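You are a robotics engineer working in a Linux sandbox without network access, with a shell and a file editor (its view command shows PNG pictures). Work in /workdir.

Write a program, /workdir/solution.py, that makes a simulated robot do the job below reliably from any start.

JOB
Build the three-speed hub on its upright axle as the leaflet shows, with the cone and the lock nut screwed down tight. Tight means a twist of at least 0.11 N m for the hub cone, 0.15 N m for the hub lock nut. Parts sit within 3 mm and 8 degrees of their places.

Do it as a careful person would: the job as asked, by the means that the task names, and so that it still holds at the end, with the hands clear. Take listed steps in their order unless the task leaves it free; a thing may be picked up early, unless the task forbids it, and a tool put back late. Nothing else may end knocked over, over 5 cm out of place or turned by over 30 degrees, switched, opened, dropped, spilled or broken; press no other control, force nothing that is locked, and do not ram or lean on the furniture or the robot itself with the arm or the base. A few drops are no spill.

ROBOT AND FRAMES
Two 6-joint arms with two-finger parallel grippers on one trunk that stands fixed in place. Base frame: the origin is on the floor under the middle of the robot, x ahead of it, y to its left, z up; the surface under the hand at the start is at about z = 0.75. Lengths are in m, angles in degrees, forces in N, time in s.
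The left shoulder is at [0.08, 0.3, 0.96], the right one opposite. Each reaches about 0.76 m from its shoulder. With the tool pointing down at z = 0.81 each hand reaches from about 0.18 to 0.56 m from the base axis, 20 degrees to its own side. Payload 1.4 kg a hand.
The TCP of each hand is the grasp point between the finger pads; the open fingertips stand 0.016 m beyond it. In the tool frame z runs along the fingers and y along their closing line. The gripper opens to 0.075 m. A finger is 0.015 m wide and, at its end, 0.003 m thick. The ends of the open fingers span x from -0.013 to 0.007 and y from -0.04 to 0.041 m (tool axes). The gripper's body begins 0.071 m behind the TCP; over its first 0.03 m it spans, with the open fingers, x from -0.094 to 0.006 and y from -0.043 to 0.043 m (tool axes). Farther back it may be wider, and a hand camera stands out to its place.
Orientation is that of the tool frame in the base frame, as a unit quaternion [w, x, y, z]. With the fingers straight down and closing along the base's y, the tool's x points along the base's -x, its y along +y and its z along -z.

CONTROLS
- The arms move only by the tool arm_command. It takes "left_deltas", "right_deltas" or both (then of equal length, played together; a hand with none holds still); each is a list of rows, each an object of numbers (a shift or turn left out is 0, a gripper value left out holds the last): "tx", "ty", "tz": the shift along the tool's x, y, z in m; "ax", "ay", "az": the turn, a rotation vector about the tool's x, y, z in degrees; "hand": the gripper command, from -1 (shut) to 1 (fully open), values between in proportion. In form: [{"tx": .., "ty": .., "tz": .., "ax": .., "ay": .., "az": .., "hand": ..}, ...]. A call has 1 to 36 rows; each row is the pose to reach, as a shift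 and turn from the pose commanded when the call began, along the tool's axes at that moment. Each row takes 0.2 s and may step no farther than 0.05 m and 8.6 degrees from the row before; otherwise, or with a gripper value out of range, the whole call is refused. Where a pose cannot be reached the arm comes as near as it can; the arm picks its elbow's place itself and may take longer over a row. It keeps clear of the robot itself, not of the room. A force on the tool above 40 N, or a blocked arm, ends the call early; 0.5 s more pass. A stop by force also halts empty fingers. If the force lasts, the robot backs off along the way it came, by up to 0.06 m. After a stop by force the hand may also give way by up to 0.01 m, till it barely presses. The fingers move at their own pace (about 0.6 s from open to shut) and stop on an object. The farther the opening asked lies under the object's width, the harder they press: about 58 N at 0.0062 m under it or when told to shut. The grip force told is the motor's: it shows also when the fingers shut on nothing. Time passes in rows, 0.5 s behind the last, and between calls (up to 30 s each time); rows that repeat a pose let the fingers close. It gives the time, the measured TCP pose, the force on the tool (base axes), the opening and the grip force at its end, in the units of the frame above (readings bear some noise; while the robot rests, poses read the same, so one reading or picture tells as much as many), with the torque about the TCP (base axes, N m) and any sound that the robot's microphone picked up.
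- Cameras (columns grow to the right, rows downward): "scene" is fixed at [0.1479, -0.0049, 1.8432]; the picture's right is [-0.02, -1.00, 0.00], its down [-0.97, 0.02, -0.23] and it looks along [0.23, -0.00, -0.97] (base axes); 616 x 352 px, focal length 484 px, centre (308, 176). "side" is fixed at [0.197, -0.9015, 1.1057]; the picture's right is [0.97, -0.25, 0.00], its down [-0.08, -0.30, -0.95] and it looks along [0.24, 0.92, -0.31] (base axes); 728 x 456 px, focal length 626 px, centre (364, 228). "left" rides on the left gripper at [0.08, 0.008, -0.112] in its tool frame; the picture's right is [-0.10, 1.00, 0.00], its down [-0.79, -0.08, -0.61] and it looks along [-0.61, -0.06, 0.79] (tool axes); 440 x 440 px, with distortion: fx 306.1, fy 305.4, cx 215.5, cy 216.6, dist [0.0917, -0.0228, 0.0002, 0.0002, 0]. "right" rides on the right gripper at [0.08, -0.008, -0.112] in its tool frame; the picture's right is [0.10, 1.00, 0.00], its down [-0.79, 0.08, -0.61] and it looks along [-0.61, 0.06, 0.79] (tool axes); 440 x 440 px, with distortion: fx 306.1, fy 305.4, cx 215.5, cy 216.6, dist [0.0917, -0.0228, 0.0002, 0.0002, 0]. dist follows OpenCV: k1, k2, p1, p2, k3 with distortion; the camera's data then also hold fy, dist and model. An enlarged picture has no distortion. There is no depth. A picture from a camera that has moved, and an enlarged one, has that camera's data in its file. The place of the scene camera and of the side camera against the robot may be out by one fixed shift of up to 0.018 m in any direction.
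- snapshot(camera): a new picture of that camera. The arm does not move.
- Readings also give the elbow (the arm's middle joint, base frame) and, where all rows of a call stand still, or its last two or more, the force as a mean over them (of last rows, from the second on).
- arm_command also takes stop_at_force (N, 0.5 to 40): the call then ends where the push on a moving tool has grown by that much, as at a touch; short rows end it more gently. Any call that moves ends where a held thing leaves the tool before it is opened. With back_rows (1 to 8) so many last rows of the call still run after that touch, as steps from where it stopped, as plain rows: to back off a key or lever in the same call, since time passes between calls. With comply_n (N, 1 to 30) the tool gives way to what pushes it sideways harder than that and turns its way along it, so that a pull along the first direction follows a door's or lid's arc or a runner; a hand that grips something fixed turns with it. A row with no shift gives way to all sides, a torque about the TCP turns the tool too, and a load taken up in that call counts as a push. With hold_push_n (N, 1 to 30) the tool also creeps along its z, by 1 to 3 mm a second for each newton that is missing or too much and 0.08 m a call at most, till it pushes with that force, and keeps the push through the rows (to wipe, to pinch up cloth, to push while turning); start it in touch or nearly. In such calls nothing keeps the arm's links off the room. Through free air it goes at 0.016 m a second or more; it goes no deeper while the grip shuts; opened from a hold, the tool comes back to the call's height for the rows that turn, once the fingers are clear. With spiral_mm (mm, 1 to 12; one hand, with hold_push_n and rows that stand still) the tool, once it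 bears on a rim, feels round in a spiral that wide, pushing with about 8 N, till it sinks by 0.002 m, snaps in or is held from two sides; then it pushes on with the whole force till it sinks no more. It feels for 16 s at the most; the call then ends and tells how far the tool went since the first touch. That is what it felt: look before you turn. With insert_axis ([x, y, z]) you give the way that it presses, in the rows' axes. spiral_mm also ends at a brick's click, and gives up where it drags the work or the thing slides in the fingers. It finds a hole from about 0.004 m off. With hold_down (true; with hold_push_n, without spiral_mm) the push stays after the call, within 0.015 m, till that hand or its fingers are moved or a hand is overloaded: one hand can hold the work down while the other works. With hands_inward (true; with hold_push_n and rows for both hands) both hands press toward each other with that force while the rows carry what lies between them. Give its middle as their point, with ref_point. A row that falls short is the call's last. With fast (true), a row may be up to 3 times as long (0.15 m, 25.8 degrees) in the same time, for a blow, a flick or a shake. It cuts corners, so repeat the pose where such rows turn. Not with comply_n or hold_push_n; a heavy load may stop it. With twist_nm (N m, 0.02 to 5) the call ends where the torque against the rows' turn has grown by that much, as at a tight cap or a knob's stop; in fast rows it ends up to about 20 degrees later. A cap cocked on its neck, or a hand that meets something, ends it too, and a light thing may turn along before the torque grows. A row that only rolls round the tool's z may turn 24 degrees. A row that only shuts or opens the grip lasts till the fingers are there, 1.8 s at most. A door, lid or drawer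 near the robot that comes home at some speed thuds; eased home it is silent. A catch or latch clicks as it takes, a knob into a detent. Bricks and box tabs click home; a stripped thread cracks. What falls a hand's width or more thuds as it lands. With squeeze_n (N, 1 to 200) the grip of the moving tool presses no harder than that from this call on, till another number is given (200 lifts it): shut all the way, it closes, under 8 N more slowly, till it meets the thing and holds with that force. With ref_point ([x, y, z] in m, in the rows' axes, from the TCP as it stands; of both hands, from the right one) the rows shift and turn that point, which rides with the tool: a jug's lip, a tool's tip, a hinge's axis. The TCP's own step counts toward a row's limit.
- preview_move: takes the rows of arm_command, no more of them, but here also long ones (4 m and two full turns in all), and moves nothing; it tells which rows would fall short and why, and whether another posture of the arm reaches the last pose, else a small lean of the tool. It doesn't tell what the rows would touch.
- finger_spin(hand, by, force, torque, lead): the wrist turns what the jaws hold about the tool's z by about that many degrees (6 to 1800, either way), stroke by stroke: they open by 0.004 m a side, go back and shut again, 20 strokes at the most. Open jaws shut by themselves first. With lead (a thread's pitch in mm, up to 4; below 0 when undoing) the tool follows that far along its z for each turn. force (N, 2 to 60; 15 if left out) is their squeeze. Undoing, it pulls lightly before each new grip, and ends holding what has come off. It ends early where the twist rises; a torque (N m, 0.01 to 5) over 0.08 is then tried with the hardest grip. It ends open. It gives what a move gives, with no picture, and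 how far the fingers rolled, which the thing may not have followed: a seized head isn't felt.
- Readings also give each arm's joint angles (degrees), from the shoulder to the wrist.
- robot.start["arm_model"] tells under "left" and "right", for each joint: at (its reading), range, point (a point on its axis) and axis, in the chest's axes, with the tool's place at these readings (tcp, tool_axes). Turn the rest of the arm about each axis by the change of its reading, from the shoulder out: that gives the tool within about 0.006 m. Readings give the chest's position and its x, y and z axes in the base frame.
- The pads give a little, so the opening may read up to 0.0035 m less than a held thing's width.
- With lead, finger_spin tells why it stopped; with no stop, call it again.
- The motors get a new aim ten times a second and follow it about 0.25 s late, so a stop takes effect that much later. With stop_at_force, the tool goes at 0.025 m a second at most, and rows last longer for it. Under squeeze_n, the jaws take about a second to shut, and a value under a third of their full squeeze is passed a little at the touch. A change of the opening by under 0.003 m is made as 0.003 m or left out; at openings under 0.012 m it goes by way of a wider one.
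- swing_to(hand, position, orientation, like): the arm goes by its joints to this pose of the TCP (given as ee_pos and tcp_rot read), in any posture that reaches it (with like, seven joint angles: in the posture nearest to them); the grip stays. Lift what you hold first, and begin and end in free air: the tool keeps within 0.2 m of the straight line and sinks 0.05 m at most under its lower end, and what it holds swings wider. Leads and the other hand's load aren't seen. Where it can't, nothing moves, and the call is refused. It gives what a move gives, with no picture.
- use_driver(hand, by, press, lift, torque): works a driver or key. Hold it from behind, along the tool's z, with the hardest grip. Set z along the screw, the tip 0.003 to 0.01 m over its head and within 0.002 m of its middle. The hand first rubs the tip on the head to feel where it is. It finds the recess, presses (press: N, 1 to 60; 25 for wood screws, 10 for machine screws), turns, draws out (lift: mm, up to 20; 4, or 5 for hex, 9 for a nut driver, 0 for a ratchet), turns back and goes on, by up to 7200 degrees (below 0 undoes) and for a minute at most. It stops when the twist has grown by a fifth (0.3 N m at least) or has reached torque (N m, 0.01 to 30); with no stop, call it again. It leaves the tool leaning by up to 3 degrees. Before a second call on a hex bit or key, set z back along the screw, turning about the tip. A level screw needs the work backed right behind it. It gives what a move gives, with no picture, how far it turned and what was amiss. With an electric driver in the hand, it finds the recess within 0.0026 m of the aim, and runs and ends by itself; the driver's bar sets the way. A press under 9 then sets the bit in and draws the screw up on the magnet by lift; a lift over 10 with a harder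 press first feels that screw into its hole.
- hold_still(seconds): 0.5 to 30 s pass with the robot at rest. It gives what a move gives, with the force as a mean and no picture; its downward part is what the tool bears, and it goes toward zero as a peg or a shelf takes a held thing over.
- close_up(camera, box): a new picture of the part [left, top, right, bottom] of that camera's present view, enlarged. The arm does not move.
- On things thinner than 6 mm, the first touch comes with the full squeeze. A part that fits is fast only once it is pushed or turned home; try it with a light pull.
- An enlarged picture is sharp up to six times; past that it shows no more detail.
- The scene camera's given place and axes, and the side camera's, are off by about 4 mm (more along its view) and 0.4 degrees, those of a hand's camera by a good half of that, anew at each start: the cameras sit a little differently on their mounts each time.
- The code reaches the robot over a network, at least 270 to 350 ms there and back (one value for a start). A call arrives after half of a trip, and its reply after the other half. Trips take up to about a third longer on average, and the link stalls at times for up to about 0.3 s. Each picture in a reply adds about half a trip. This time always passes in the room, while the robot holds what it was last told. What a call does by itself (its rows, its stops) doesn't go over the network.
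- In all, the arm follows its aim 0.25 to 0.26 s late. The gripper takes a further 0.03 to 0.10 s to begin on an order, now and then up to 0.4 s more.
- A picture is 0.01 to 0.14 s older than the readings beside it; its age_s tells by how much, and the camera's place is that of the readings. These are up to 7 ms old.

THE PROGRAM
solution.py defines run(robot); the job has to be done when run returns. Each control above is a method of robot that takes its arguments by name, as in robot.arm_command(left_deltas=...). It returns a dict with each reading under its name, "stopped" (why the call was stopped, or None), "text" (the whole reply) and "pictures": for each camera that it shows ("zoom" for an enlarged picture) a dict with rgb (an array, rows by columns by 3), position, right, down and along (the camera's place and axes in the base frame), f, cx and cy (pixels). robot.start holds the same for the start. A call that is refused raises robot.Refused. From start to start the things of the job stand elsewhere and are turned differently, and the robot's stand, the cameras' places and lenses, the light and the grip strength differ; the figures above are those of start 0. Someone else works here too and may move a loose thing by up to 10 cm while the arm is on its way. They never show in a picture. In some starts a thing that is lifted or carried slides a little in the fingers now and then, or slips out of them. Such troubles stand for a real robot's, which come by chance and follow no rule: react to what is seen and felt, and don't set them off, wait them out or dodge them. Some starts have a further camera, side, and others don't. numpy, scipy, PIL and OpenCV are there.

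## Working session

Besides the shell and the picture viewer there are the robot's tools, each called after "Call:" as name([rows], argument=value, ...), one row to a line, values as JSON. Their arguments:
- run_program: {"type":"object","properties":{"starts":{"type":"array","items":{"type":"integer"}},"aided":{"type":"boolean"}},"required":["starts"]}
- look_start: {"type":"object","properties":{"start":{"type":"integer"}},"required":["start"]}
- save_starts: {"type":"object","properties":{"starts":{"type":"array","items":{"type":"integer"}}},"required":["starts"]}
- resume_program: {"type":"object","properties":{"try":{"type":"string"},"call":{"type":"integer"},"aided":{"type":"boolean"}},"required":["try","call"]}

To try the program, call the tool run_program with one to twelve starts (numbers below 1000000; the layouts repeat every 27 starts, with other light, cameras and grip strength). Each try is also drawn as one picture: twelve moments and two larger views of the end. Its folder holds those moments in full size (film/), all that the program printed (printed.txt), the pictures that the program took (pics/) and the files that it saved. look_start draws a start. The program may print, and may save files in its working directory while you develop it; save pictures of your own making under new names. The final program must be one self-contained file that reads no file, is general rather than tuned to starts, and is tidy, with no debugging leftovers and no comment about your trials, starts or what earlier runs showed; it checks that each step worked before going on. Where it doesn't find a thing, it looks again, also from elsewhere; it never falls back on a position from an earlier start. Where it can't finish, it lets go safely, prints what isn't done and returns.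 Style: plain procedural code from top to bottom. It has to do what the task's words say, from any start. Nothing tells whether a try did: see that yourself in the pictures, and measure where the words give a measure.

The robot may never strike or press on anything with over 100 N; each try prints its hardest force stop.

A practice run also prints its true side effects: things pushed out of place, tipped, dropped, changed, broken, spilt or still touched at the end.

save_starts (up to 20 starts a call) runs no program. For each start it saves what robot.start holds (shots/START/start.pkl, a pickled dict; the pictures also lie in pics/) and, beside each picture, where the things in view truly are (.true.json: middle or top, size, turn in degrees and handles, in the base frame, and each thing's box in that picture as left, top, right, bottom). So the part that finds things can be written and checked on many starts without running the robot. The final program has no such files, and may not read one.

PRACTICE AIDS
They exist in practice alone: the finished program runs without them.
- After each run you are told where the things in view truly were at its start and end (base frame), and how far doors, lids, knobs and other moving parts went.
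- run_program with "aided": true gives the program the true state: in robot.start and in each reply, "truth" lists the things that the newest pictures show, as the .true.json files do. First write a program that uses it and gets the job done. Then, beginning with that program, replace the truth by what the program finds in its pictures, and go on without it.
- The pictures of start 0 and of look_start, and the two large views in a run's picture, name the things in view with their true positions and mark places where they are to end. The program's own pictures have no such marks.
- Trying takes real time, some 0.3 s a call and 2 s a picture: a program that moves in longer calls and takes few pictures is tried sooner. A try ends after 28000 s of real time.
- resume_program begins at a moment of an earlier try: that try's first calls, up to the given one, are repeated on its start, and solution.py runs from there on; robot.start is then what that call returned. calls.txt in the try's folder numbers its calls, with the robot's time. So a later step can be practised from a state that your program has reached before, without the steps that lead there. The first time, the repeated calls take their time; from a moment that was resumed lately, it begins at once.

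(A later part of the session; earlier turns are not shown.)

```bash
cd /workdir; cat src/d_arm.py src/e_room.py
```

```text
# ---------------------------------------------------------------- the arms

JOINTS = [0, 1, 3, 4, 5, 6]
WIDEST = 75.0
# An arm's flaws: six joint offsets, two sag factors, its base's shift and tilt, its hand's shift and turn.
USUAL_FLAWS = np.r_[np.zeros(6), 1, 1, np.zeros(5), 1.5, 0, 2.3, np.zeros(3)]
FLAW_SPREAD = np.r_[1, 1, 1, 1.5, 2.5, 2.5, 0.3, 0.3, 2.5, 2.5, 2.5, 0.8, 0.8, 1, 1, 1, 0.3, 0.3, 0.3]
SAG = np.array([(0, 1.6, 1.5, 0, 0, 0), (0, 0, 0, 4.4, 4.4, 0)]) / 1000  # degrees per mm of lever: arm, wrist


def tool_pose(place, yaw, pitch):
    """The fingers close level and point down, leaning by pitch toward the heading yaw."""
    return pose(place) @ spin(yaw) @ pose(turn=(0, 180 - pitch, 0))


def pitch_of(T):
    return np.degrees(np.arctan2(T[:3, 2] @ toward(yaw_of(T)), -T[2, 2]))


def make_arm(robot, side):
    model = robot.start["arm_model"][side]
    chest = np.eye(4)
    chest[:3, :3], chest[:3, 3] = np.transpose(robot.start["chest axes"]), np.multiply(robot.start["chest position"], 1000)
    home = pose(np.multiply(model["tcp"], 1000), Rotation.from_matrix(np.transpose(model["tool_axes"])).as_rotvec(degrees=True))
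    arm = SimpleNamespace(robot=robot, side=side, outward=1 if side == "left" else -1, home=chest @ home,
                          rest=np.array(model["at"])[JOINTS], limits=np.array(model["range"])[JOINTS],
                          points=apply(chest, np.array(model["point"])[JOINTS] * 1000),
                          axes=unit(np.array(model["axis"])[JOINTS]) @ chest[:3, :3].T,
                          flaws=USUAL_FLAWS, opening=WIDEST, width=WIDEST, held=None, grip=None, adrift=True,
                          bias=np.eye(4), post=None)
    arm.stated_mount = inverse(arm.home) @ make_view(robot.start["pictures"][side]).stated
    arm.mount = arm.stated_mount.copy()
    arm.read = arm.command = arm.home
    arm.aim = true_pose(arm, arm.home)
    return arm


def forward(arm, joints):
    """The tool's pose at these joint angles, and its change for each joint (per radian)."""
    turns = Rotation.from_rotvec(arm.axes * (joints - arm.rest)[:, None], degrees=True).as_matrix()
    R, t, axes, points = np.eye(3), np.zeros(3), [], []
    for turn, axis, point in zip(turns, arm.axes, arm.points):
        axes.append(R @ axis)
        points.append(R @ point + t)
        R = R @ turn
        t = points[-1] - R @ point
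    T = np.eye(4)
    T[:3, :3], T[:3, 3] = R @ arm.home[:3, :3], R @ arm.home[:3, 3] + t
    return T, np.c_[np.cross(axes, T[:3, 3] - np.array(points)), axes].T


def room_left(arm, joints):
    """How many degrees the joints are from the nearest limit or from a straight elbow."""
    return min((joints - arm.limits[:, 0]).min(), (arm.limits[:, 1] - joints).min(), joints[2] - 22)


def solve_joints(arm, T, joints=None):
    """Joint angles for a tool pose, and their room to the limits (below 0: out of reach)."""
    joints = np.r_[bearing(arm, T[:3, 3]), arm.rest[1:]] if joints is None else joints.copy()
    scale = np.r_[np.full(3, 0.005), np.ones(3)]
    for _ in range(25):
        now, slopes = forward(arm, joints)
        error = np.r_[T[:3, 3] - now[:3, 3], cv2.Rodrigues(T[:3, :3] @ now[:3, :3].T)[0].ravel()] * scale
        if np.abs(error).max() < 2e-5:
            return joints, room_left(arm, joints)
        slopes = slopes * scale[:, None]
        step = np.degrees(slopes.T @ np.linalg.solve(slopes @ slopes.T + 1e-5 * np.eye(6), error))
        joints += step * min(1, 25 / np.abs(step).max())
    return joints, -90.0


def bend(arm, joints, flaws):
    """How far the joints truly are from their readings: fixed offsets and the sag under the arm's weight."""
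    T, slopes = forward(arm, joints)
    levers = slopes[2] + np.cross(slopes[3:].T, T[:3, :3] @ (-35, 0, -90))[:, 2]
    return flaws[:6] - flaws[6:8] @ SAG * levers


def end_flaws(arm, flaws):
    return pose(arm.points[0] + flaws[8:11], (*flaws[11:13], 0)) @ pose(-arm.points[0]), pose(flaws[13:16], flaws[16:])


def flawed_pose(arm, joints, flaws):
    base, hand = end_flaws(arm, flaws)
    return base @ forward(arm, joints + bend(arm, joints, flaws))[0] @ hand


def true_pose(arm, read):
    return flawed_pose(arm, solve_joints(arm, read)[0], arm.flaws)


def command_for(arm, T, near=None):
    """The pose to command so that the tool truly gets to T, with its joint angles and their room to the limits."""
    base, hand = end_flaws(arm, arm.flaws)
    joints, spare = solve_joints(arm, inverse(base) @ T @ inverse(hand), near)
    told = joints - bend(arm, joints - bend(arm, joints, arm.flaws), arm.flaws)
    return forward(arm, told)[0], joints, min(spare, room_left(arm, told))


def reaches(arm, T, margin=3.0):
    return command_for(arm, T)[2] >= margin


def bearing(arm, point):
    return heading(np.subtract(point[:2], arm.points[0, :2]))


def extent(arm, point):
    return np.linalg.norm(np.subtract(point[:2], arm.points[0, :2]))


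def take_readings(arm, reply):
    w, x, y, z = reply[arm.side + "_tcp_rot"]
    arm.read = pose(np.multiply(reply[arm.side + "_ee_pos"], 1000), Rotation.from_quat([x, y, z, w]).as_rotvec(degrees=True))
    arm.width = reply[arm.side + "_width"] * 1000
    arm.reply = reply


def tool_now(arm):
    return true_pose(arm, arm.read)


def between(arm, A, B, step=30.0, turn=6.0):
    """Poses from A (left out) to B, on an arc round the arm's base."""
    base = pose(arm.points[0])
    angles = bearing(arm, A[:3, 3]), bearing(arm, B[:3, 3])
    first, last = (spin(-angle) @ inverse(base) @ T for angle, T in zip(angles, (A, B)))
    change, swing = difference(last, first), angles[1] - angles[0]
    length = np.hypot(np.linalg.norm(change[:3]), np.radians(swing) * max(extent(arm, A[:3, 3]), extent(arm, B[:3, 3])))
    count = int(np.ceil(max(length / step, (np.linalg.norm(change[3:]) + abs(swing)) / turn, 1)))
    return [base @ spin(angles[0] + swing * share) @ nudged(first, change * share) for share in np.arange(1, count + 1) / count]


def lose(part):
    """Notes that a part is no longer where it was thought to be."""
    part.last_seen, part.pose, part.fitted = part.pose, None, False


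def follow(arm, poses, opening=None, **options):
    """Runs the tool through true poses, a row each. Tells whether it got to the end unstopped."""
    joints = None
    for first in range(0, len(poses), 36):
        rows = []
        for T in poses[first:first + 36]:
            command, joints, _ = command_for(arm, T, joints)
            step = inverse(arm.command) @ command
            rows.append(dict(zip(("tx", "ty", "tz", "ax", "ay", "az"), np.r_[step[:3, 3] / 1000, turn_of(step)].tolist())))
            if opening is not None:
                rows[-1]["hand"] = float(np.clip(2 * opening / WIDEST - 1, -1, 1))
        try:
            reply = arm.robot.arm_command(**{arm.side + "_deltas": rows}, **options)
        except arm.robot.Refused as refusal:
            raise Trouble(f"the {arm.side} arm refused a move: {refusal}") from refusal
        take_readings(arm, reply)
        arm.opening = arm.opening if opening is None else opening
        if reply["stopped"] or "out of reach" in reply["text"]:
            arm.command, arm.aim, arm.adrift = arm.read, tool_now(arm), True
            if arm.held and "left the tool" in (reply["stopped"] or ""):
                part, arm.held = arm.held, None
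                part.pose = arm.aim @ arm.grip
                lose(part)
                raise Trouble(f"the {part.kind.name} slipped out of the fingers")
            return False
        arm.command, arm.aim = command, T
    return True


def move(arm, goal, step=20.0, settle=2, **options):
    return follow(arm, between(arm, arm.aim, goal, step) + [goal] * settle, **options)


def set_fingers(arm, opening, **options):
    follow(arm, [arm.aim] * 2, opening, **options)


def regain_command(arm):
    """Makes the commanded pose known exactly by naming it outright. For free air only."""
    command = command_for(arm, arm.aim)[0]
    x, y, z, w = Rotation.from_matrix(command[:3, :3]).as_quat().tolist()
    try:
        take_readings(arm, arm.robot.swing_to(hand=arm.side, position=(command[:3, 3] / 1000).tolist(), orientation=[w, x, y, z]))
        arm.command, arm.adrift = command, False
    except arm.robot.Refused:
        pass


# ---------------------------------------------------------------- the hand cameras

def placed(arm, picture):
    """A view that knows the tool's and the camera's true poses."""
    view = make_view(picture)
    view.arm, view.read = arm, view.stated @ inverse(arm.stated_mount)
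    view.tool = true_pose(arm, view.read)
    view.eye = view.tool @ arm.mount
    view.hand = (gripper_solids(arm.width, 0.8), inverse(arm.mount))
    return view


def snapshot(arm):
    return placed(arm, arm.robot.snapshot(camera=arm.side)["pictures"][arm.side])


def close_up(arm, point, field, eye=None):
    """An enlarged picture, about field millimetres wide, round a point of the room."""
    lens = arm.robot.start["pictures"][arm.side]
    size = lens["rgb"].shape[0]
    x, y, depth = apply(inverse(tool_now(arm) @ arm.mount if eye is None else eye), point)
    half = np.clip(field / 2 * lens["f"] / max(depth, 50), size / 12, size / 2)
    middle = np.array([x, y]) / max(depth, 50)
    middle = middle * (1 + lens["dist"][0] * (middle @ middle)) * lens["f"] + (lens["cx"], lens["cy"])
    middle = np.clip(middle, half, size - half)
    return placed(arm, arm.robot.close_up(camera=arm.side, box=np.r_[middle - half, middle + half].tolist())["pictures"]["zoom"])


def viewpoint(arm, point, yaw, pitch, distance, rise=-0.3):
    """The tool pose from which the camera sees a point at that distance; rise is its place in the picture's height."""
    T = tool_pose((0, 0, 0), yaw, pitch)
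    return pose(point - apply(T @ arm.mount, unit(np.array([0, rise, 1.0])) * distance)) @ T
# ---------------------------------------------------------------- keeping clear of things

TABLE = 750.0
TRUNK = [convex(box((-400, 174), (-700, 700), (0, 862)))] + [convex(prism(62, 860, 1020) + (70, y, 0)) for y in (300, -300)]
FINGER_STEPS = [(16, -7, 2.8), (-12, -24, 7.5), (-40, -42, 19), (-62, -94, 26), (-71, -94, 26)]  # z, front x, thickness
GRIPPERS = {}


def gripper_solids(width, grown=0.0):
    """The fingers, body, wrist and camera as convex solids in the tool's frame."""
    key = (round(width * 2) / 2, grown)
    if key not in GRIPPERS:
        solids = []
        for sign in (1, -1):
            levels = [box((front - grown, 6 + grown), sign * np.array([key[0] / 2 - grown, key[0] / 2 + thick + grown]), [z + grown])
                      for z, front, thick in FINGER_STEPS]
            solids += [np.r_[lower, upper] for lower, upper in zip(levels, levels[1:])]
        wide = max(45, key[0] / 2 + 26)
        solids += [box((-10, 8), (-wide, wide), (-80, -64)), box((-94, -78), (-wide, wide), (-80, -64)),
                   box((-94, 8), (-46, 46), (-101, -68)), box((-100, -10), (-42, 42), (-275, -101))]
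        if not grown:
            solids += [box((-10, 80), (-14, 14), (-137, -114)), apply(pose((80, 0, -112), (0, -37.5, 0)), box((-12, 12), (-20, 20), (-22, 1)))]
        GRIPPERS[key] = tuple(convex(corners) for corners in solids)
    return GRIPPERS[key]


def obstacles(job, arm, without=None, other_at=None):
    """Points on all that the arm has to keep clear of."""
    points = [job.fixed_points]
    points += [apply(part.pose, part.kind.studs) for part in job.parts if part.pose is not None and part is not arm.held and part is not without]
    other = other_arm(job, arm)
    for solid in gripper_solids(other.width):
        halfway = (solid.corners[:, None] + solid.corners[None])[np.triu_indices(len(solid.corners))] / 2
        points.append(apply(other.aim if other_at is None else other_at, halfway))
    return np.concatenate(points)


def other_arm(job, arm):
    return job.arms[1] if arm is job.arms[0] else job.arms[0]


def clearance(job, T, solids, points, floor=True):
    """About how far solids that ride on the tool at pose T stay from the points, the walls and the table."""
    local = apply(inverse(T), points)
    local = local[np.linalg.norm(local - (-10, 0, -90), axis=1) < 240]
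    corners = apply(T, np.concatenate([solid.corners for solid in solids]))
    gaps = [distance_to(solid, local).min() for solid in solids if len(local)] + [distance_to(wall, corners).min() for wall in job.walls]
    return min(gaps + [corners[:, 2].min() - TABLE if floor else 50.0])


def riding_solids(arm):
    load = () if arm.held is None else (convex(apply(arm.grip, prism(arm.held.kind.radius, 0, arm.held.kind.height) + (arm.held.kind.middle, 0, 0))),)
    return gripper_solids(arm.width if arm.held else max(arm.width, arm.opening)) + load


def lifted(arm, T, height, within):
    """T raised to a height and drawn in toward the arm's base as far as needed."""
    out = pose((0, 0, max(0, height - T[2, 3]))) @ T
    inward = pose(-10 * toward(bearing(arm, T[:3, 3])))
    while extent(arm, out[:3, 3]) > 150 and (extent(arm, out[:3, 3]) > within or not reaches(arm, out, 3)):
        out = inward @ out
    return out


def plan_route(job, arm, start, goal):
    """Corner poses of the lowest way to the goal that is in reach and clear, or None."""
    solids, points = riding_solids(arm), obstacles(job, arm)
    ends = [(T, clearance(job, T, solids, points)) for T in (start, goal)]
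    lowest = min(start[2, 3], goal[2, 3])
    for margin in (14, 6):
        for within in (1000, 330):
            for height in [lowest] + [z for z in (830, 870, 910, 950, 990, 1030) if z > lowest + 5]:
                corners = [start, lifted(arm, start, height, within), lifted(arm, goal, height, within), goal]
                joints = None
                for T in (T for A, B in zip(corners, corners[1:]) for T in between(arm, A, B, 10, 4)):
                    needed = min([margin] + [gap - 1.5 + np.linalg.norm((T - end)[:3, 3] * (0.2, 0.2, 0.02)) for end, gap in ends])
                    _, joints, spare = command_for(arm, T, joints)
                    if spare < 0.5 or clearance(job, T, solids, points) < needed:
                        break
                else:
                    return corners
    return None


def travel(job, arm, goal, settle=2):
    """Takes the tool to a pose through free air."""
    corners = plan_route(job, arm, arm.aim, goal)
    if corners is None:
        raise Trouble(f"the {arm.side} arm has no clear way")
    rows = []
    for A, B in zip(corners, corners[1:]):
        if np.abs(difference(A, B)).max() > 0.5:
            rows += between(arm, A, B, 25 if arm.held else 35, 7.5) + [B]
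    if not follow(arm, rows + [goal] * settle):
        raise Trouble(f"the {arm.side} arm was stopped on its way: {arm.reply['stopped']}")


def parking_pose(arm):
    return tool_pose(arm.points[0] * (1, 1, 0) + (270, 0, 980), 0, 15)


def park(job, arm):
    if np.abs(difference(arm.aim, parking_pose(arm))).max() > 3:
        travel(job, arm, parking_pose(arm), settle=1)
    if arm.adrift:
        regain_command(arm)
```

```bash
cd /workdir; cat src/f_survey.py src/h_plan.py
```

```text
# ---------------------------------------------------------------- learning the arms' errors from the fingers and the stand

def grey_of(view):
    """The tint that a grey thing has in this camera, taken from the gripper's body in a whole picture."""
    return np.median(tints(view)[400:430, 150:280, :2].reshape(-1, 2), 0)


def find_fingers(arm):
    """Measures where the camera truly sits against the open fingers."""
    rims, frame = finger_rims(arm.width)
    views = [snapshot(arm)]
    views += [close_up(arm, apply(views[0].tool, (6, sign * (arm.width / 2 + 4), 2)), 50, views[0].eye) for sign in (1, -1)]
    for view in views:
        view.eye = arm.stated_mount
    spread = (3, 3, 3, 0.05, 0.05, 0.05)
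    rough = locate(views[:1], rims, frame, spread, reach=5, widths=(1, 0.5), bare=True)[0]
    fine, found = locate(views[1:], rims, rough, spread, widths=(0.7, 0.35, 0.17, 0.1), bare=True)
    return frame @ inverse(fine) @ arm.stated_mount, found


def spot_stand(view, grey):
    """The middle of the stand's blue foot, roughly, or None."""
    tint = tints(view)[..., :2] - grey
    blue = cv2.morphologyEx(((tint[..., 0] < -0.13) & (tint[..., 1] < -0.13)).astype(np.uint8), cv2.MORPH_CLOSE, np.ones((9, 9)))
    count, labels, stats, _ = cv2.connectedComponentsWithStats(blue)
    for k in 1 + np.argsort(-stats[1:count, cv2.CC_STAT_AREA])[:3]:
        points = on_level(view, np.argwhere(labels == k)[:, ::-1], TABLE + 5)
        low, high = np.percentile(points[:, :2], (1, 99), axis=0)
        if (high - low > (50, 70)).all() and (high - low < 170).all():
            return pose((*(low + high) / 2, TABLE))
    return None


def fit_flaws(job):
    """Fits both arms' flaws and the stand's place to all sightings of the stand."""
    spread = np.r_[30, 30, 1, FLAW_SPREAD, FLAW_SPREAD]

    def unpack(x):
        return pose((*job.stand[:2, 3] + x[:2], TABLE), (0, 0, x[2])), dict(zip(("right", "left"), x[3:].reshape(2, -1) + USUAL_FLAWS))

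    def misfit(x):
        stand, flaws = unpack(x)
        errors = [difference(inverse(flawed_pose(arm, joints, flaws[arm.side]) @ arm.mount) @ stand, seen)
                  for arm, joints, seen in job.sightings]
        return np.r_[np.ravel(np.array(errors) / (0.7, 0.7, 0.7, 0.15, 0.15, 0.15)), x / spread]

    result = least_squares(misfit, np.zeros(len(spread)), x_scale=spread, max_nfev=4)
    job.stand, flaws = unpack(result.x)
    for arm in job.arms:
        arm.flaws = flaws[arm.side]
        arm.aim = true_pose(arm, arm.command)
    return result.fun[:6 * len(job.sightings)].reshape(-1, 6)


def sight_stand(job, arm, reach):
    """Looks at the stand and notes where the camera sees it."""
    view = snapshot(arm)
    guess = spot_stand(view, arm.grey) if reach > 20 else job.stand
    if guess is None:
        return False
    spread = (reach, reach, reach, 3, 3, 3)
    rough, found = max((locate([view], STAND + AXLE, guess @ spin(turn), spread, reach, widths=(6, 3, 1.5, 1)) for turn in ((-3, 0, 3) if reach > 8 else (0,))),
                       key=lambda fit: fit[1])
    near = close_up(arm, apply(rough, (0, 0, 45)), 210, view.eye)
    fine, found = locate([near], STAND + AXLE, rough, spread, widths=(1.5, 0.7, 0.4))
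    if found < 0.5:
        return False
    job.stand = pose((*fine[:2, 3], TABLE)) if job.stand is None else job.stand
    job.sightings.append((arm, solve_joints(arm, near.read)[0], inverse(near.eye) @ fine))
    return True


def calibrate(job):
    for arm in job.arms:
        arm.grey = grey_of(make_view(arm.robot.start["pictures"][arm.side]))
        arm.aim = pose((0, 0, 50)) @ arm.aim
        regain_command(arm)
        park(job, arm)
    for arm in job.arms:
        fits = [find_fingers(arm)]
        for heading_off, pitch in ((32, 20), (45, 20), (20, 25), (32, 8), (32, 35)):
            place = arm.points[0] * (1, 1, 0) + 290 * toward(-arm.outward * heading_off) + (0, 0, 990)
            travel(job, arm, tool_pose(place, -arm.outward * heading_off, pitch))
            fits.append(find_fingers(arm))
            arm.mount = max(fits, key=lambda fit: fit[1])[0]
            if sight_stand(job, arm, 25):
                break
        else:
            raise Trouble("the stand is nowhere to be seen")
        fit_flaws(job)
        job.fixed_points = apply(job.stand, studs(STAND + AXLE))
        target = apply(job.stand, (0, 0, 30))
        for turn, pitch, distance in ((-30, 20, 300), (-40, 45, 300), (0, 42, 290), (35, 42, 300), (30, 20, 280), (0, 10, 330)):
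            yaw = bearing(arm, target) + turn
            poses = (viewpoint(arm, target, yaw, pitch + more, distance, -0.4) for more in range(0, 30, 5))
            goal = next((T for T in poses if reaches(arm, T) and plan_route(job, arm, arm.aim, T)), None)
            if goal is not None:
                travel(job, arm, goal)
                if sight_stand(job, arm, 12):
                    fit_flaws(job)
        park(job, arm)
# ---------------------------------------------------------------- choosing how to hold a part

FINGER_GAP = 4.0
CROSSING = 150.0  # how far a hand may reach into the other's half
PITCHES = (0, 10, 20, 25, 30, 35, 40, 45, 50)
TIP, SUN = (AXLE_TIP, 1.6), (SUN_TOP, 0.9)
# For each kind: the heights of its underside at which it has to be lined up, each with the millimetres allowed; its seat's height.
GATES = {LARGE_CAGE.name: (TIP, SUN), DRIVER.name: (TIP, SUN), BALL_RING.name: ((AXLE_TIP, 4), (54, 0.6)), SPRING.name: (TIP, SUN),
         CLUTCH.name: (TIP, SUN), CARRIER.name: (TIP, SUN), PLANET.name: ((99, 0.5),), GEAR_RING.name: ((AXLE_TIP, 4), (92, 0.7)),
         PLATE.name: (TIP, (99, 0.5)), PAWL.name: ((109, 0.5),), SHELL.name: ((AXLE_TIP, 4), (92, 0.7)),
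         SMALL_CAGE.name: ((AXLE_TIP, 0.7),), CONE.name: ((AXLE_TIP, 0.6),), SPACER.name: ((AXLE_TIP, 0.7),), NUT.name: ((AXLE_TIP, 0.6),)}
SEATS = {LARGE_CAGE.name: 28.3, DRIVER.name: 29.6, BALL_RING.name: 38.4, SPRING.name: 54.7, CLUTCH.name: 63.4, CARRIER.name: 72,
         PLANET.name: 80, GEAR_RING.name: 49.5, PLATE.name: 92, PAWL.name: 100, SHELL.name: 41.5, SMALL_CAGE.name: 121, CONE.name: 128,
         SPACER.name: 139, NUT.name: 147}
# Parts that go onto pins: the kind that carries the pins, and the seats in its frame.
PINNED = {PLANET.name: (CARRIER, PLANET_PINS), PAWL.name: (PLATE, [T @ spin(6) for T in PAWL_PINS]),
          PLATE.name: (CARRIER, [spin(angle) @ pose((0, 0, 20)) for angle in (0, 120, 240)])}


def fitted(job, kind):
    return [part for part in job.parts if part.kind is kind and part.fitted]


def free_pins(job, kind):
    """The part whose pins take this kind, and the free seats on it."""
    if kind.name not in PINNED:
        return None, []
    base, seats = PINNED[kind.name]
    return fitted(job, base)[0], [seat for seat in seats if not any(part.seat is seat for part in fitted(job, kind))]


def width_of(kind, grip):
    return 8.0 if kind is PAWL and grip % 180 == 0 else kind.width


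def hold_of(kind, grip, pitch):
    """The tool's pose in a part's frame: the pads' lowest corner at the foot of the band, the part amid the pads."""
    low, high = kind.band
    slope, height = np.tan(np.radians(pitch)), min(5, (high - low) / 2 + 1)
    front = 13 * np.cos(np.radians(pitch)) + (height - 13 * np.sin(np.radians(pitch))) * np.tan(np.radians(30 - pitch))
    front = min(front, height / max(slope, 0.01))
    T = tool_pose((0, 0, 0), grip, pitch)
    foot = (kind.middle, 0, low + max(0, -13 * np.sin(np.radians(pitch))))
    return pose(foot - toward(grip) * (front - height * slope) / 2 - apply(T, (6, 0, 15))) @ T


def line_of_sight(arm):
    eye = arm.stated_mount[:3, 3]
    return convex(np.r_[box(*[(-3, 3)] * 3) + eye, box(*[(-5, 5)] * 3) + 0.3 * eye + (0, 0, 6)])


def best_grips(job, arm, part, at, pitch, grips, most=1):
    """The grips by which the arm can take a part that lies at a pose, the most natural first, with their costs."""
    if arm.outward * at[1, 3] < -CROSSING:
        return []
    points = obstacles(job, arm, part, parking_pose(other_arm(job, arm)))
    points, sight = points[np.linalg.norm(points[:, :2] - at[:2, 3], axis=1) < 230], line_of_sight(arm)
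    turns = {grip: abs(wrap(heading(at[:, 0]) + grip - bearing(arm, at[:3, 3]))) for grip in grips}
    found = []
    for grip in sorted((grip for grip in grips if turns[grip] < 115), key=turns.get):
        if len(found) >= most and turns[grip] / 40 > sorted(found)[most - 1][0]:
            break
        T = at @ hold_of(part.kind, grip, pitch)
        solids, gap = gripper_solids(width_of(part.kind, grip) + 2 * FINGER_GAP) + (sight,), 50
        for height in (0, 15, 40, 80):
            gap = min(gap, clearance(job, raised(T, height), solids, points, floor=False)) if gap > 2.5 else gap
        if gap > 2.5 and reaches(arm, T) and reaches(arm, raised(T, 45)):
            found.append((turns[grip] / 40 + max(0, 10 - gap) / 3, grip))
    return sorted(found)[:most]


def over_seat(job, kind, yaw, grip, height):
    """A part's pose at a height over its seat, when the hand holds it by grip and heads along yaw. Pins are on the near side."""
    T = spin(yaw - grip)
    if kind is PAWL:
        T = T @ inverse(PINNED[kind.name][1][0])
        T = pose(-T[:3, 3]) @ spin(yaw - grip)
    if kind is PLANET:
        T = pose(-np.hypot(*PLANET_PINS[0][:2, 3]) * toward(yaw)) @ T
    return pose((*job.stand[:2, 3], TABLE + height - T[2, 3])) @ T


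def base_turn(job, kind, yaw, grip):
    """The least turn of the pins' bearer that brings a free seat under a part brought along yaw, and that seat."""
    base, seats = free_pins(job, kind)
    T = inverse(job.stand) @ over_seat(job, kind, yaw, grip, 0)
    places = [inverse(job.stand) @ base.pose @ seat for seat in seats]
    turns = [wrap(heading(T[:, 3]) - heading(place[:, 3]) if kind is PLANET else heading(T[:, 0]) - heading(place[:, 0])) for place in places]
    best = int(np.argmin(np.abs(turns)))
    return turns[best], seats[best]


def best_berths(job, arm, kind, pitch):
    """The headings along which the arm can bring a part to its seat, the best watched first, with their costs."""
    watcher, gates = other_arm(job, arm), GATES[kind.name]
    points, solids = obstacles(job, arm, None, watcher.post), gripper_solids(kind.width + 2 * FINGER_GAP)
    natural, found = bearing(arm, job.stand[:3, 3]), []
    for yaw in natural + np.arange(-50, 51, 10):
        poses = [over_seat(job, kind, yaw, 90, z) @ hold_of(kind, 90, pitch) for z in (gates[0][0] + 14, max(gates[-1][0] - 5, SEATS[kind.name]))]
        if all(reaches(arm, T) for T in poses) and min(clearance(job, T, solids, points) for T in poses) > (-3 if kind.name in PINNED else 0):
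            found.append((abs(abs(yaw - yaw_of(watcher.post)) - 55) / 20 + abs(yaw - natural) / 40, yaw))
    return sorted(found)


def choose_way(job, part, at, berths):
    """The cheapest way to take a part from a pose straight to its seat, or None."""
    kind, ways = part.kind, []
    liked = 42 if SEATS[kind.name] < 45 and kind is not SHELL else 30
    for arm in job.arms:
        for pitch in sorted(PITCHES, key=lambda pitch: abs(pitch - liked)):
            if (arm.side, pitch) not in berths:
                berths[arm.side, pitch] = best_berths(job, arm, kind, pitch)
            least = abs(pitch - liked) / 8 + extent(arm, at[:3, 3]) / 400
            if not berths[arm.side, pitch] or any(way.cost < least + berths[arm.side, pitch][0][0] for way in ways):
                continue
            for grip_cost, grip in best_grips(job, arm, part, at, pitch, [90] if kind is PAWL else kind.grips, 4 if kind is PLATE else 1):
                for berth_cost, yaw in berths[arm.side, pitch]:
                    turn = abs(base_turn(job, kind, yaw, grip)[0]) if kind.name in PINNED else 0
                    cost = least + grip_cost + berth_cost + (1.5 + turn / 120 if turn > 6 else 0)
                    ways.append(SimpleNamespace(cost=cost, arm=arm, pitch=pitch, grip=grip, yaw=yaw))
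    return min(ways, key=lambda way: way.cost, default=None)


def free_spots(job, part):
    """Places on the table to put a part down between two grips, the roomiest and nearest to the robot's middle first."""
    points = obstacles(job, job.arms[0], part, pose((0, 0, 3000)))[:, :2]
    spots = [np.array([x, y]) for x in range(300, 481, 20) for y in job.stand[1, 3] + np.arange(-240, 241, 20)]
    rooms = [np.linalg.norm(points - spot, axis=1).min() - part.kind.radius for spot in spots]
    chosen = []
    for _, k in sorted((np.hypot(spot[0] - 380, spot[1]) / 5 - min(room, 70), k) for k, (spot, room) in enumerate(zip(spots, rooms)) if room > 25):
        if all(np.linalg.norm(spots[k] - other) > 70 for other in chosen):
            chosen.append(spots[k])
    return chosen[:8]


def choose_relay(job, part, berths):
    """A way to put a part down where it can be taken anew for its seat, or None."""
    kind = part.kind
    picks = [(cost + abs(pitch - 20) / 15 + extent(arm, part.pose[:3, 3]) / 400, arm, pitch, grip) for arm in job.arms for pitch in (-20, -10) + PITCHES
             for cost, grip in best_grips(job, arm, part, part.pose, pitch, kind.grips, 2 if kind is PAWL else 1)]
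    for spot in free_spots(job, part):
        hopeless = set()
        for _, arm, pitch, grip in sorted(picks, key=lambda pick: pick[0])[:8]:
            for turn in (0, 30, -30, 60, -60, 90, -90):
                yaw = round((bearing(arm, spot) + turn - grip) / 15) * 15
                at, key = pose((*spot, TABLE), (0, 0, yaw)) @ pose((-kind.middle, 0, 0)), yaw % 360 if kind is PAWL else 0
                if key not in hopeless and best_grips(job, arm, part, at, pitch, [grip]):
                    if choose_way(job, part, at, berths):
                        return SimpleNamespace(arm=arm, pitch=pitch, grip=grip, at=at)
                    hopeless.add(key)
    return None


def swing_range(job, arm, part, pitch):
    """The widest run of headings along which the arm can hold a part that sits on the axle, with the other arm parked."""
    points, solids = obstacles(job, arm, part, parking_pose(other_arm(job, arm))), gripper_solids(part.kind.width + 2 * FINGER_GAP)
    points = points[(np.linalg.norm(points[:, :2] - part.pose[:2, 3], axis=1) > 40) | (points[:, 2] > TABLE + AXLE_TIP - 3)]
    natural, ends = bearing(arm, part.pose[:3, 3]), []
    for sense in (-1, 1):
        angle = 0
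        while abs(angle) <= 75:
            T = pose(part.pose[:3, 3]) @ hold_of(part.kind, natural + angle, pitch)
            if not (reaches(arm, T, 5) and reaches(arm, raised(T, 14), 1)) or clearance(job, T, solids, points) < 4:
                break
            angle += 5 * sense
        ends.append(natural + angle - 5 * sense)
    return ends


def choose_swing(job, part):
    """The arm, the pitch and the headings for turning a part on the axle."""
    options = [(arm, pitch, *swing_range(job, arm, part, pitch)) for arm in job.arms for pitch in (25, 30, 35, 40, 45)]
    arm, pitch, low, high = max(options, key=lambda option: min(option[3] - option[2], 130) - option[1] / 2)
    if high - low < 30:
        raise Trouble(f"no arm can turn the {part.kind.name}")
    return SimpleNamespace(arm=arm, pitch=pitch, low=low, high=high)
```

```bash
cd /workdir; cat src/i_handle.py
```

```text
# ---------------------------------------------------------------- taking a part and letting it go

def screens_near(job, point, *without):
    """The things round a point that may hide it, as (shape, pose); the stand comes last."""
    things = [(part.kind.shape, part.pose) for part in job.parts
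              if part.pose is not None and all(part is not other for other in without + tuple(arm.held for arm in job.arms))]
    return [(shape, T) for shape, T in things if np.linalg.norm(T[:2, 3] - point[:2]) < 130] + [(STAND + AXLE, job.stand)]


def look_at_part(job, arm, part, reach):
    """Measures a lying part afresh with the arm's camera. Tells whether it is there."""
    kind = part.kind
    middle = apply(part.pose, (kind.middle, 0, kind.height / 2))
    view = close_up(arm, middle, np.hypot(2 * kind.radius, kind.height) + 2 * reach + 8)
    spread = (reach, reach, 1, 0.3, 0.3, 5 if kind.period else 0.01)
    seen, found = locate([view], kind.shape, part.pose, spread, reach, screens_near(job, middle, part))
    note("look", arm, view, kind, seen, found, difference(seen, part.pose))
    if found > 0.38:
        part.pose = pose(seen[:3, 3], (0, 0, heading(seen[:, 0])))
    return found > 0.38


def look_in_hand(job, arm):
    """Measures how the held part sits in the fingers."""
    kind = arm.held.kind
    view = close_up(arm, apply(tool_now(arm) @ arm.grip, (kind.middle, 0, kind.height / 2)), np.hypot(2 * kind.radius, kind.height) + 18)
    spread = np.array([2, 2, 2, 4, 4, 4 if kind.period else 0.01])
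    seen, found = locate([view], kind.shape, view.tool @ arm.grip, spread, 5)
    note("hand", arm, view, kind, seen, found, difference(seen, view.tool @ arm.grip))
    if found < 0.35:
        raise Trouble(f"the {kind.name} does not sit right in the fingers")
    arm.grip = inverse(view.tool) @ seen


def steer(arm, goal, within, tries=3):
    """Brings the tool to a pose nearby, aiming past it as far as the joints' friction and the load ask."""
    log = []
    for k in range(tries):
        error = difference(goal, tool_now(arm))
        log.append(error[:3])
        turned = np.abs(error[3:]).max() > 0.6
        if np.hypot(*error[:2]) < within and abs(error[2]) < 1 and not turned:
            break
        if not move(arm, nudged(arm.aim, error * np.repeat((1, turned), 3)), step=4, settle=0):
            raise Trouble(f"the {arm.side} hand met something")
    note("steer", *np.round(log, 1), np.round(difference(goal, tool_now(arm)), 1))


def take(job, arm, part, grip, pitch):
    """Picks a part up from the table."""
    kind, hold, width = part.kind, hold_of(part.kind, grip, pitch), width_of(part.kind, grip)
    above = kind.height - kind.band[0] + 12
    make_room(job, arm, raised(part.pose @ hold, above))
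    set_fingers(arm, width + 2 * FINGER_GAP, squeeze_n=200)
    travel(job, arm, raised(part.pose @ hold, above))
    if not look_at_part(job, arm, part, 7):
        lose(part)
        raise Trouble(f"the {kind.name} is not where it lay")
    steer(arm, raised(part.pose @ hold, above - 5), 1.5, 2)
    if not move(arm, raised(arm.aim, 6 - above), step=7, settle=0):
        raise Trouble(f"the fingers met something on their way to the {kind.name}")
    for _ in range(3):
        steer(arm, part.pose @ hold, 0.9)
        if not look_at_part(job, arm, part, 3):
            lose(part)
            raise Trouble(f"the {kind.name} is not between the fingers")
        if (np.abs(difference(part.pose @ hold, tool_now(arm))[:3]) < 1.3).all():
            break
    set_fingers(arm, 0)
    note("width", arm.width, arm.reply[arm.side + "_grasp_force"])
    if not -4.5 < arm.width - width < 2.5:
        lose(part)
        raise Trouble(f"the fingers missed the {kind.name}")
    arm.held, arm.grip, arm.bias = part, inverse(tool_now(arm)) @ part.pose, np.eye(4)
    arm.grip[1, 3] = inverse(hold)[1, 3]
    if not move(arm, raised(arm.aim, 24), step=8, settle=1):
        raise Trouble(f"the {kind.name} did not come up")
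    look_in_hand(job, arm)


def held_pose(arm):
    return arm.bias @ tool_now(arm) @ arm.grip


def held_height(arm):
    return held_pose(arm)[2, 3] - TABLE


def ease(arm):
    """Takes back what the tool is aimed below its place, so that it does not spring down when it comes free."""
    pressed = tool_now(arm)[2, 3] - arm.aim[2, 3]
    if pressed > 4:
        move(arm, raised(arm.aim, pressed - 2), settle=0)


def let_go(arm):
    """Opens the fingers a little and lifts them off the part."""
    ease(arm)
    part = arm.held
    part.pose, arm.held = held_pose(arm), None
    set_fingers(arm, arm.width + 1 + 2 * FINGER_GAP)
    move(arm, raised(tool_now(arm), part.kind.height - part.kind.band[0] + 12), step=8, settle=0)


def lower(arm, height, step, guided=0.0):
    """Lowers the held part to a height, kept on its line for the first guided millimetres. Tells whether it got there."""
    line, log = held_pose(arm), []
    slack = 12.0 - max(0, tool_now(arm)[2, 3] - arm.aim[2, 3])
    while (left := held_height(arm) - height) > 0.7 and slack > 0:
        off = (line - held_pose(arm))[:3, 3]
        down = np.clip(left, 2, step)
        if not move(arm, nudged(arm.aim, np.r_[0.7 * off[:2] * (off[2] < guided), -down, 0, 0, 0]), step=6, settle=0):
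            return False
        slack = min(12.0, slack - down + left - (held_height(arm) - height))
        log.append(np.r_[-(line - held_pose(arm))[:2, 3], held_height(arm), arm.reply[arm.side + "_force"][2]])
    note("lower", height, *np.round(log, 1))
    return left <= 0.7


def wiggle(arm, radius, twist=0.0):
    """Draws the aim once round a small circle, twisting to and fro, so that a part that bears on a rim finds its way in."""
    middle, angles = arm.aim, np.arange(0, 450, 45)
    sizes = np.minimum(np.minimum(np.arange(1, 11), np.arange(10, 0, -1)) / 2, 1)
    follow(arm, [nudged(middle, size * np.r_[radius * toward(angle), 0, 0, twist * np.sin(np.radians(2 * angle))])
                 for angle, size in zip(angles, sizes)] + [middle])
    note("wiggle", radius, held_height(arm), arm.reply[arm.side + "_force"])


def work_down(arm, height, step, guided=0.0, near=0.0):
    """Lowers the held part to a height, or to within near of it, wiggling it where it catches. Tells whether it got there."""
    wiggles = 0
    while not lower(arm, height, step, guided) and held_height(arm) > height + near:
        caught = held_height(arm)
        while held_height(arm) > caught - 1.5:
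            if wiggles == 4:
                return False
            wiggles += 1
            wiggle(arm, 1.5 + 1.5 * wiggles, 1.5 * wiggles if arm.held.kind in (PLATE, GEAR_RING, PLANET, CARRIER, CLUTCH) else 0)
        guided = 0
    return True


def put_down(job, arm, at):
    """Sets the held part down on the table."""
    part = arm.held
    make_room(job, arm, raised(at, 25) @ inverse(arm.grip))
    travel(job, arm, raised(at, 25) @ inverse(arm.grip))
    arm.bias = np.eye(4)
    lower(arm, -3, 7)
    let_go(arm)
    part.pose = pose((*part.pose[:2, 3], TABLE), (0, 0, heading(part.pose[:, 0])))
    if not look_at_part(job, arm, part, 6):
        lose(part)


# ---------------------------------------------------------------- lining a part up, with the other hand's camera watching

def find_post(job, arm):
    """The pose from which the arm watches the axle without being in the way."""
    target, points = apply(job.stand, (0, 0, 100)), np.r_[job.fixed_points, apply(job.stand, SHELL.studs)]
    options = [(abs(turn) / 12 + abs(pitch - 32) / 10 + abs(distance - 400) / 35, bearing(arm, target) + turn, pitch, distance)
               for turn in range(-30, 31, 6) for pitch in (26, 32, 38, 44) for distance in (350, 375, 400, 430)]
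    for _, yaw, pitch, distance in sorted(options):
        T = viewpoint(arm, target, yaw, pitch, distance, np.tan(np.radians(52.5 - pitch - 34)))
        if reaches(arm, T, 5) and clearance(job, T, gripper_solids(WIDEST), points) > 15:
            return T
    raise Trouble(f"the {arm.side} arm has no place to watch from")


def make_room(job, arm, goal):
    """Parks the other arm unless it stands at its post and this arm's goal is well away from there."""
    other = other_arm(job, arm)
    if not at_post(other) or arm.outward * (goal[1, 3] - other.aim[1, 3]) < 200:
        park(job, other)


def at_post(arm):
    return arm.post is not None and np.abs(difference(arm.aim, arm.post)).max() < 1


def watch(job, arm):
    """Takes the arm to its post and ties its camera to the stand."""
    if at_post(arm) and arm.opening == WIDEST:
        return
    if arm.adrift:
        park(job, arm)
    travel(job, arm, arm.post, settle=1)
    set_fingers(arm, WIDEST)
    view, worker = close_up(arm, apply(job.stand, (0, 0, 60)), 220), other_arm(job, arm)
    screens = screens_near(job, job.stand[:3, 3])[:-1] + [(gripper_solids(worker.width, 0.8), tool_now(worker))]
    seen, found = locate([view], STAND + AXLE, job.stand, (2, 2, 2, 0.2, 0.2, 0.2), 4, screens, (1.5, 0.7, 0.4))
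    note("anchor", arm, view, SimpleNamespace(shape=STAND + AXLE, name="stand"), seen, found, difference(seen, job.stand))
    arm.bias = job.stand @ inverse(seen) if found > 0.4 else np.eye(4)


def set_pose(job, part, T):
    """Gives a part of the hub a new pose; what sits on its pins goes along."""
    for other in job.parts:
        if other.fitted and other.base is part:
            set_pose(job, other, T @ inverse(part.pose) @ other.pose)
    part.pose = T


def measure(job, arm, base=None):
    """Sees the held part and what it goes onto (the axle, or the part base) with both cameras. Returns its pose."""
    watcher, kind = other_arm(job, arm), arm.held.kind
    focus = apply(tool_now(arm) @ arm.grip, (kind.middle, 0, kind.height / 2 - 6))
    field = max(2 * kind.radius + 18, kind.height + 32, 0 if base is None else 56)
    own, other = close_up(arm, focus, field), close_up(watcher, focus, field + 20)
    screens = screens_near(job, focus, base)[:-1]

    def unpack(x):
        tool = pose(x[6:9]) @ arm.bias @ own.tool
        return tool, nudged(tool @ arm.grip, x[:6]), job.stand if base is None else nudged(base.pose, x[12:])

    def layout(x):
        tool, held, target = unpack(x)
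        entries = []
        for view, eye in ((own, tool @ arm.mount), (other, pose(x[9:12]) @ watcher.bias @ other.eye)):
            back = inverse(eye)
            shapes = [(kind.shape, back @ held), (AXLE, back @ job.stand)] + ([] if base is None else [(base.kind.shape, back @ target)])
            covers = [(shape, back @ T) for shape, T in screens] + [view.hand] + ([] if view is own else [(own.hand[0], back @ tool)])
            entries += [(view, shape, T, covers + shapes[:k] + shapes[k + 1:]) for k, (shape, T) in enumerate(shapes)]
        return entries

    spread = np.r_[0.6, 0.6, 0.6, 1.5, 1.5, 1.5 if kind.period else 0.01, 1, 1, 1, 0.4, 0.4, 0.4, [] if base is None else (0.5, 0.5, 0.3, 0.3, 0.3, 2)]
    x, _, found = fit_edges(layout, spread)
    tool, held, target = unpack(x)
    note("measure", layout(x), x, np.array(found))
    if found[0] < 0.3:
        raise Trouble(f"the {kind.name} is not seen in the fingers")
    arm.bias, arm.grip = tool @ inverse(own.tool), inverse(tool) @ held
    if base is not None:
        set_pose(job, base, target)
    return held


def line_up(job, arm, height, tolerance):
    """Brings the held part upright over its seat, its underside at a height."""
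    part = arm.held
    base = part.base if height < AXLE_TIP else None
    for tries in range(9):
        held = measure(job, arm, base)
        seat = job.stand if part.base is None else part.base.pose @ part.seat
        goal = pose((*seat[:2, 3], TABLE + height), (0, 0, heading((seat if part.kind in (PLATE, PAWL) else held)[:, 0])))
        error = difference(goal, held)
        note("line up", error)
        if np.hypot(*error[:2]) < tolerance * (1 + tries / 8) and abs(error[2]) < max(2, tolerance) and np.abs(error[3:]).max() < 1.2 * (1 + tries / 8):
            return
        steer(arm, inverse(arm.bias) @ nudged(held_pose(arm), error) @ inverse(arm.grip), tolerance * 0.7)
    raise Trouble(f"the {part.kind.name} can't be lined up")


def deepest(job, arm):
    """How low the held part can be brought before the hand meets the axle or the hub."""
    kind, height = arm.held.kind, held_height(arm)
    points, solids = obstacles(job, arm), gripper_solids(kind.width + FINGER_GAP)
    tool = raised(arm.bias @ tool_now(arm), -height)
    least = min(2.0, clearance(job, raised(tool, height), solids, points) - 0.5)
    while height > SEATS[kind.name] and clearance(job, raised(tool, height - 1), solids, points) > least:
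        height -= 1
    return max(height, SEATS[kind.name] + 4 * (kind is SMALL_CAGE))


def bring_home(job, arm):
    """Takes the held part from over the axle or its pin down to its seat, or as near to it as the hand can go."""
    kind = arm.held.kind
    for gate, tolerance in GATES[kind.name]:
        if held_height(arm) > gate + 20:
            work_down(arm, gate + 7, 35, near=3)
        for _ in range(4):
            line_up(job, arm, gate + 3.5, tolerance)
            if work_down(arm, max(gate - 5, deepest(job, arm)), 3, 4):
                break
            move(arm, raised(tool_now(arm), 9), step=6, settle=0)
        else:
            raise Trouble(f"the {kind.name} does not go on")
    if kind in (CONE, NUT):
        lower(arm, SEATS[kind.name], 7)
    else:
        work_down(arm, deepest(job, arm), 10, near=2)


def look_at_hub(job, arm, part, rise=2.0, twist=5.0):
    """Measures a part on the hub against the axle, searching within rise and twist. Returns the share of its edges found."""
    kind, other = part.kind, other_arm(job, arm)
    focus = apply(part.pose, (kind.middle, 0, kind.height / 2 + 8))
    view = close_up(arm, focus, max(2 * kind.radius, kind.height + 2 * rise) + 40)
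    screens = screens_near(job, focus, part)[:-1] + [(gripper_solids(other.width, 0.8), tool_now(other))]
    spread = np.r_[0.4, 0.4, 2, 1, 1, 4 if kind.period else 0.01, np.full(3, 0.4 if at_post(arm) else 1.5)]

    def layout(x, start):
        back = inverse(pose(x[6:]) @ arm.bias @ view.eye)
        shapes = [(kind.shape, back @ nudged(start, x[:6])), (AXLE, back @ job.stand)]
        covers = [(shape, back @ T) for shape, T in screens] + [view.hand]
        return [(view, shape, T, covers + [shapes[1 - k]]) for k, (shape, T) in enumerate(shapes)]

    twist = min(twist, kind.period / 2)
    starts = [raised(part.pose, z) @ spin(turn) for z in np.arange(-(rise // 1.5), rise // 1.5 + 1) * 1.5
              for turn in np.arange(-(twist // 5), twist // 5 + 1) * 5]
    starts = sorted(starts, key=lambda start: -edge_score(*layout(np.zeros(9), start)[0]))[:2]
    fits = [(start, *fit_edges(lambda x: layout(x, start), spread)) for start in starts]
    start, x, _, found = max(fits, key=lambda fit: fit[3][0])
    note("hub", layout(x, start), kind.name, np.r_[difference(nudged(start, x[:6]), job.stand)[:3], lean_of(nudged(start, x[:6])), heading(nudged(start, x[:6])[:, 0])], x[6:], np.array(found))
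    if found[0] > 0.35:
        arm.bias = arm.bias if at_post(arm) else pose(x[6:]) @ arm.bias
        set_pose(job, part, nudged(start, x[:6]))
    return found[0]


# ---------------------------------------------------------------- turning things about the axle

def grip_pose(arm, part, yaw, pitch):
    return inverse(arm.bias) @ pose(part.pose[:3, 3]) @ hold_of(part.kind, yaw, pitch)


def swing(arm, part, pitch, first, last, lead=0.0, **options):
    """Swings the hand about the axle from one heading to another, sinking by lead for each turn clockwise."""
    offset = arm.aim[:3, 3] - grip_pose(arm, part, first, pitch)[:3, 3]
    yaws = np.linspace(first, last, int(np.ceil(abs(last - first) / 7.5)) + 1)[1:]
    return follow(arm, [pose(offset * (0, 0, 1) + UP * lead * (yaw - first) / 360) @ grip_pose(arm, part, yaw, pitch) for yaw in yaws], **options)


def straddle(job, way, part, yaw):
    """Brings the open fingers down on both sides of a part that sits on the axle."""
    arm, kind = way.arm, part.kind
    park(job, other_arm(job, arm))
    set_fingers(arm, kind.width + 2 * FINGER_GAP)
    arm.bias = np.eye(4)
    above = min(kind.height - kind.band[0] + 8, 14)
    travel(job, arm, raised(grip_pose(arm, part, yaw, way.pitch), above))
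    look_at_hub(job, arm, part)
    steer(arm, raised(grip_pose(arm, part, yaw, way.pitch), above - 4), 1.5, 2)
    move(arm, raised(arm.aim, 5 - above), step=5, settle=0)


def stroke(job, way, part, first, last, squeeze, lead=0.0, **options):
    """Grips a part on the axle, turns it, and lets it go. Returns the twist felt at the end."""
    arm, kind = way.arm, part.kind
    steer(arm, grip_pose(arm, part, first, way.pitch), 1.5)
    set_fingers(arm, 0, squeeze_n=squeeze)
    note("grip", arm.width, arm.reply[arm.side + "_grasp_force"], arm.reply[arm.side + "_ft_torque"])
    if not -4.5 < arm.width - kind.width < 3.5:
        raise Trouble(f"the fingers missed the {kind.name}")
    start = yaw_of(tool_now(arm))
    swing(arm, part, way.pitch, first, last, lead, **options)
    turned, twist = wrap(yaw_of(tool_now(arm)) - start), arm.reply[arm.side + "_ft_torque"][2]
    note("stroke", turned, arm.reply[arm.side + "_ft_torque"], arm.reply[arm.side + "_force"], arm.width, difference(tool_now(arm), arm.aim), arm.reply["stopped"])
    set_fingers(arm, kind.width + 2 * FINGER_GAP)
    set_pose(job, part, raised(part.pose, lead * turned / 360) @ spin(turned))
    return twist


def leave_hub(job, arm):
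    move(arm, raised(arm.aim, 16), step=8, settle=0)
    park(job, arm)


def turn_on_axle(job, part, angle):
    """Turns the carrier or the pawl plate by its rim."""
    way, goal = choose_swing(job, part), heading(part.pose[:, 0]) + angle
    at = None
    for _ in range(8):
        left = wrap(goal - heading(part.pose[:, 0]))
        if abs(left) < 5:
            break
        middle, half = (way.low + way.high) / 2, np.clip(left, way.low - way.high, way.high - way.low) / 2
        if at is None:
            straddle(job, way, part, middle - half)
        else:
            swing(way.arm, part, way.pitch, at, middle - half)
        stroke(job, way, part, middle - half, middle + half, 15)
        at = middle + half
        look_at_hub(job, way.arm, part, 0, 10)
    leave_hub(job, way.arm)


def screw_down(job, part, torque):
    """Screws the cone or the nut down, stroke by stroke, until it holds against the torque."""
    way, kind = choose_swing(job, part), part.kind
    note("swing", way.arm.side, way.pitch, way.low, way.high)
    at, tight = None, 0
    for _ in range(int(9 * 360 / (way.high - way.low))):
        first = way.high - ((way.high - heading(part.pose[:, 0])) % 60 if kind is NUT else 0)
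        last = first - 60 * ((first - way.low) // 60) if kind is NUT and first - way.low >= 60 else way.low
        if at is None:
            straddle(job, way, part, first)
        else:
            swing(way.arm, part, way.pitch, at, first)
            look_at_hub(job, way.arm, part, 1.5, 30)
        twist = stroke(job, way, part, first, last, 16, LEAD, twist_nm=torque)
        at = yaw_of(way.arm.aim)
        tight = tight + 1 if twist > torque * 0.8 else 0
        if tight == 2:
            break
    leave_hub(job, way.arm)
```

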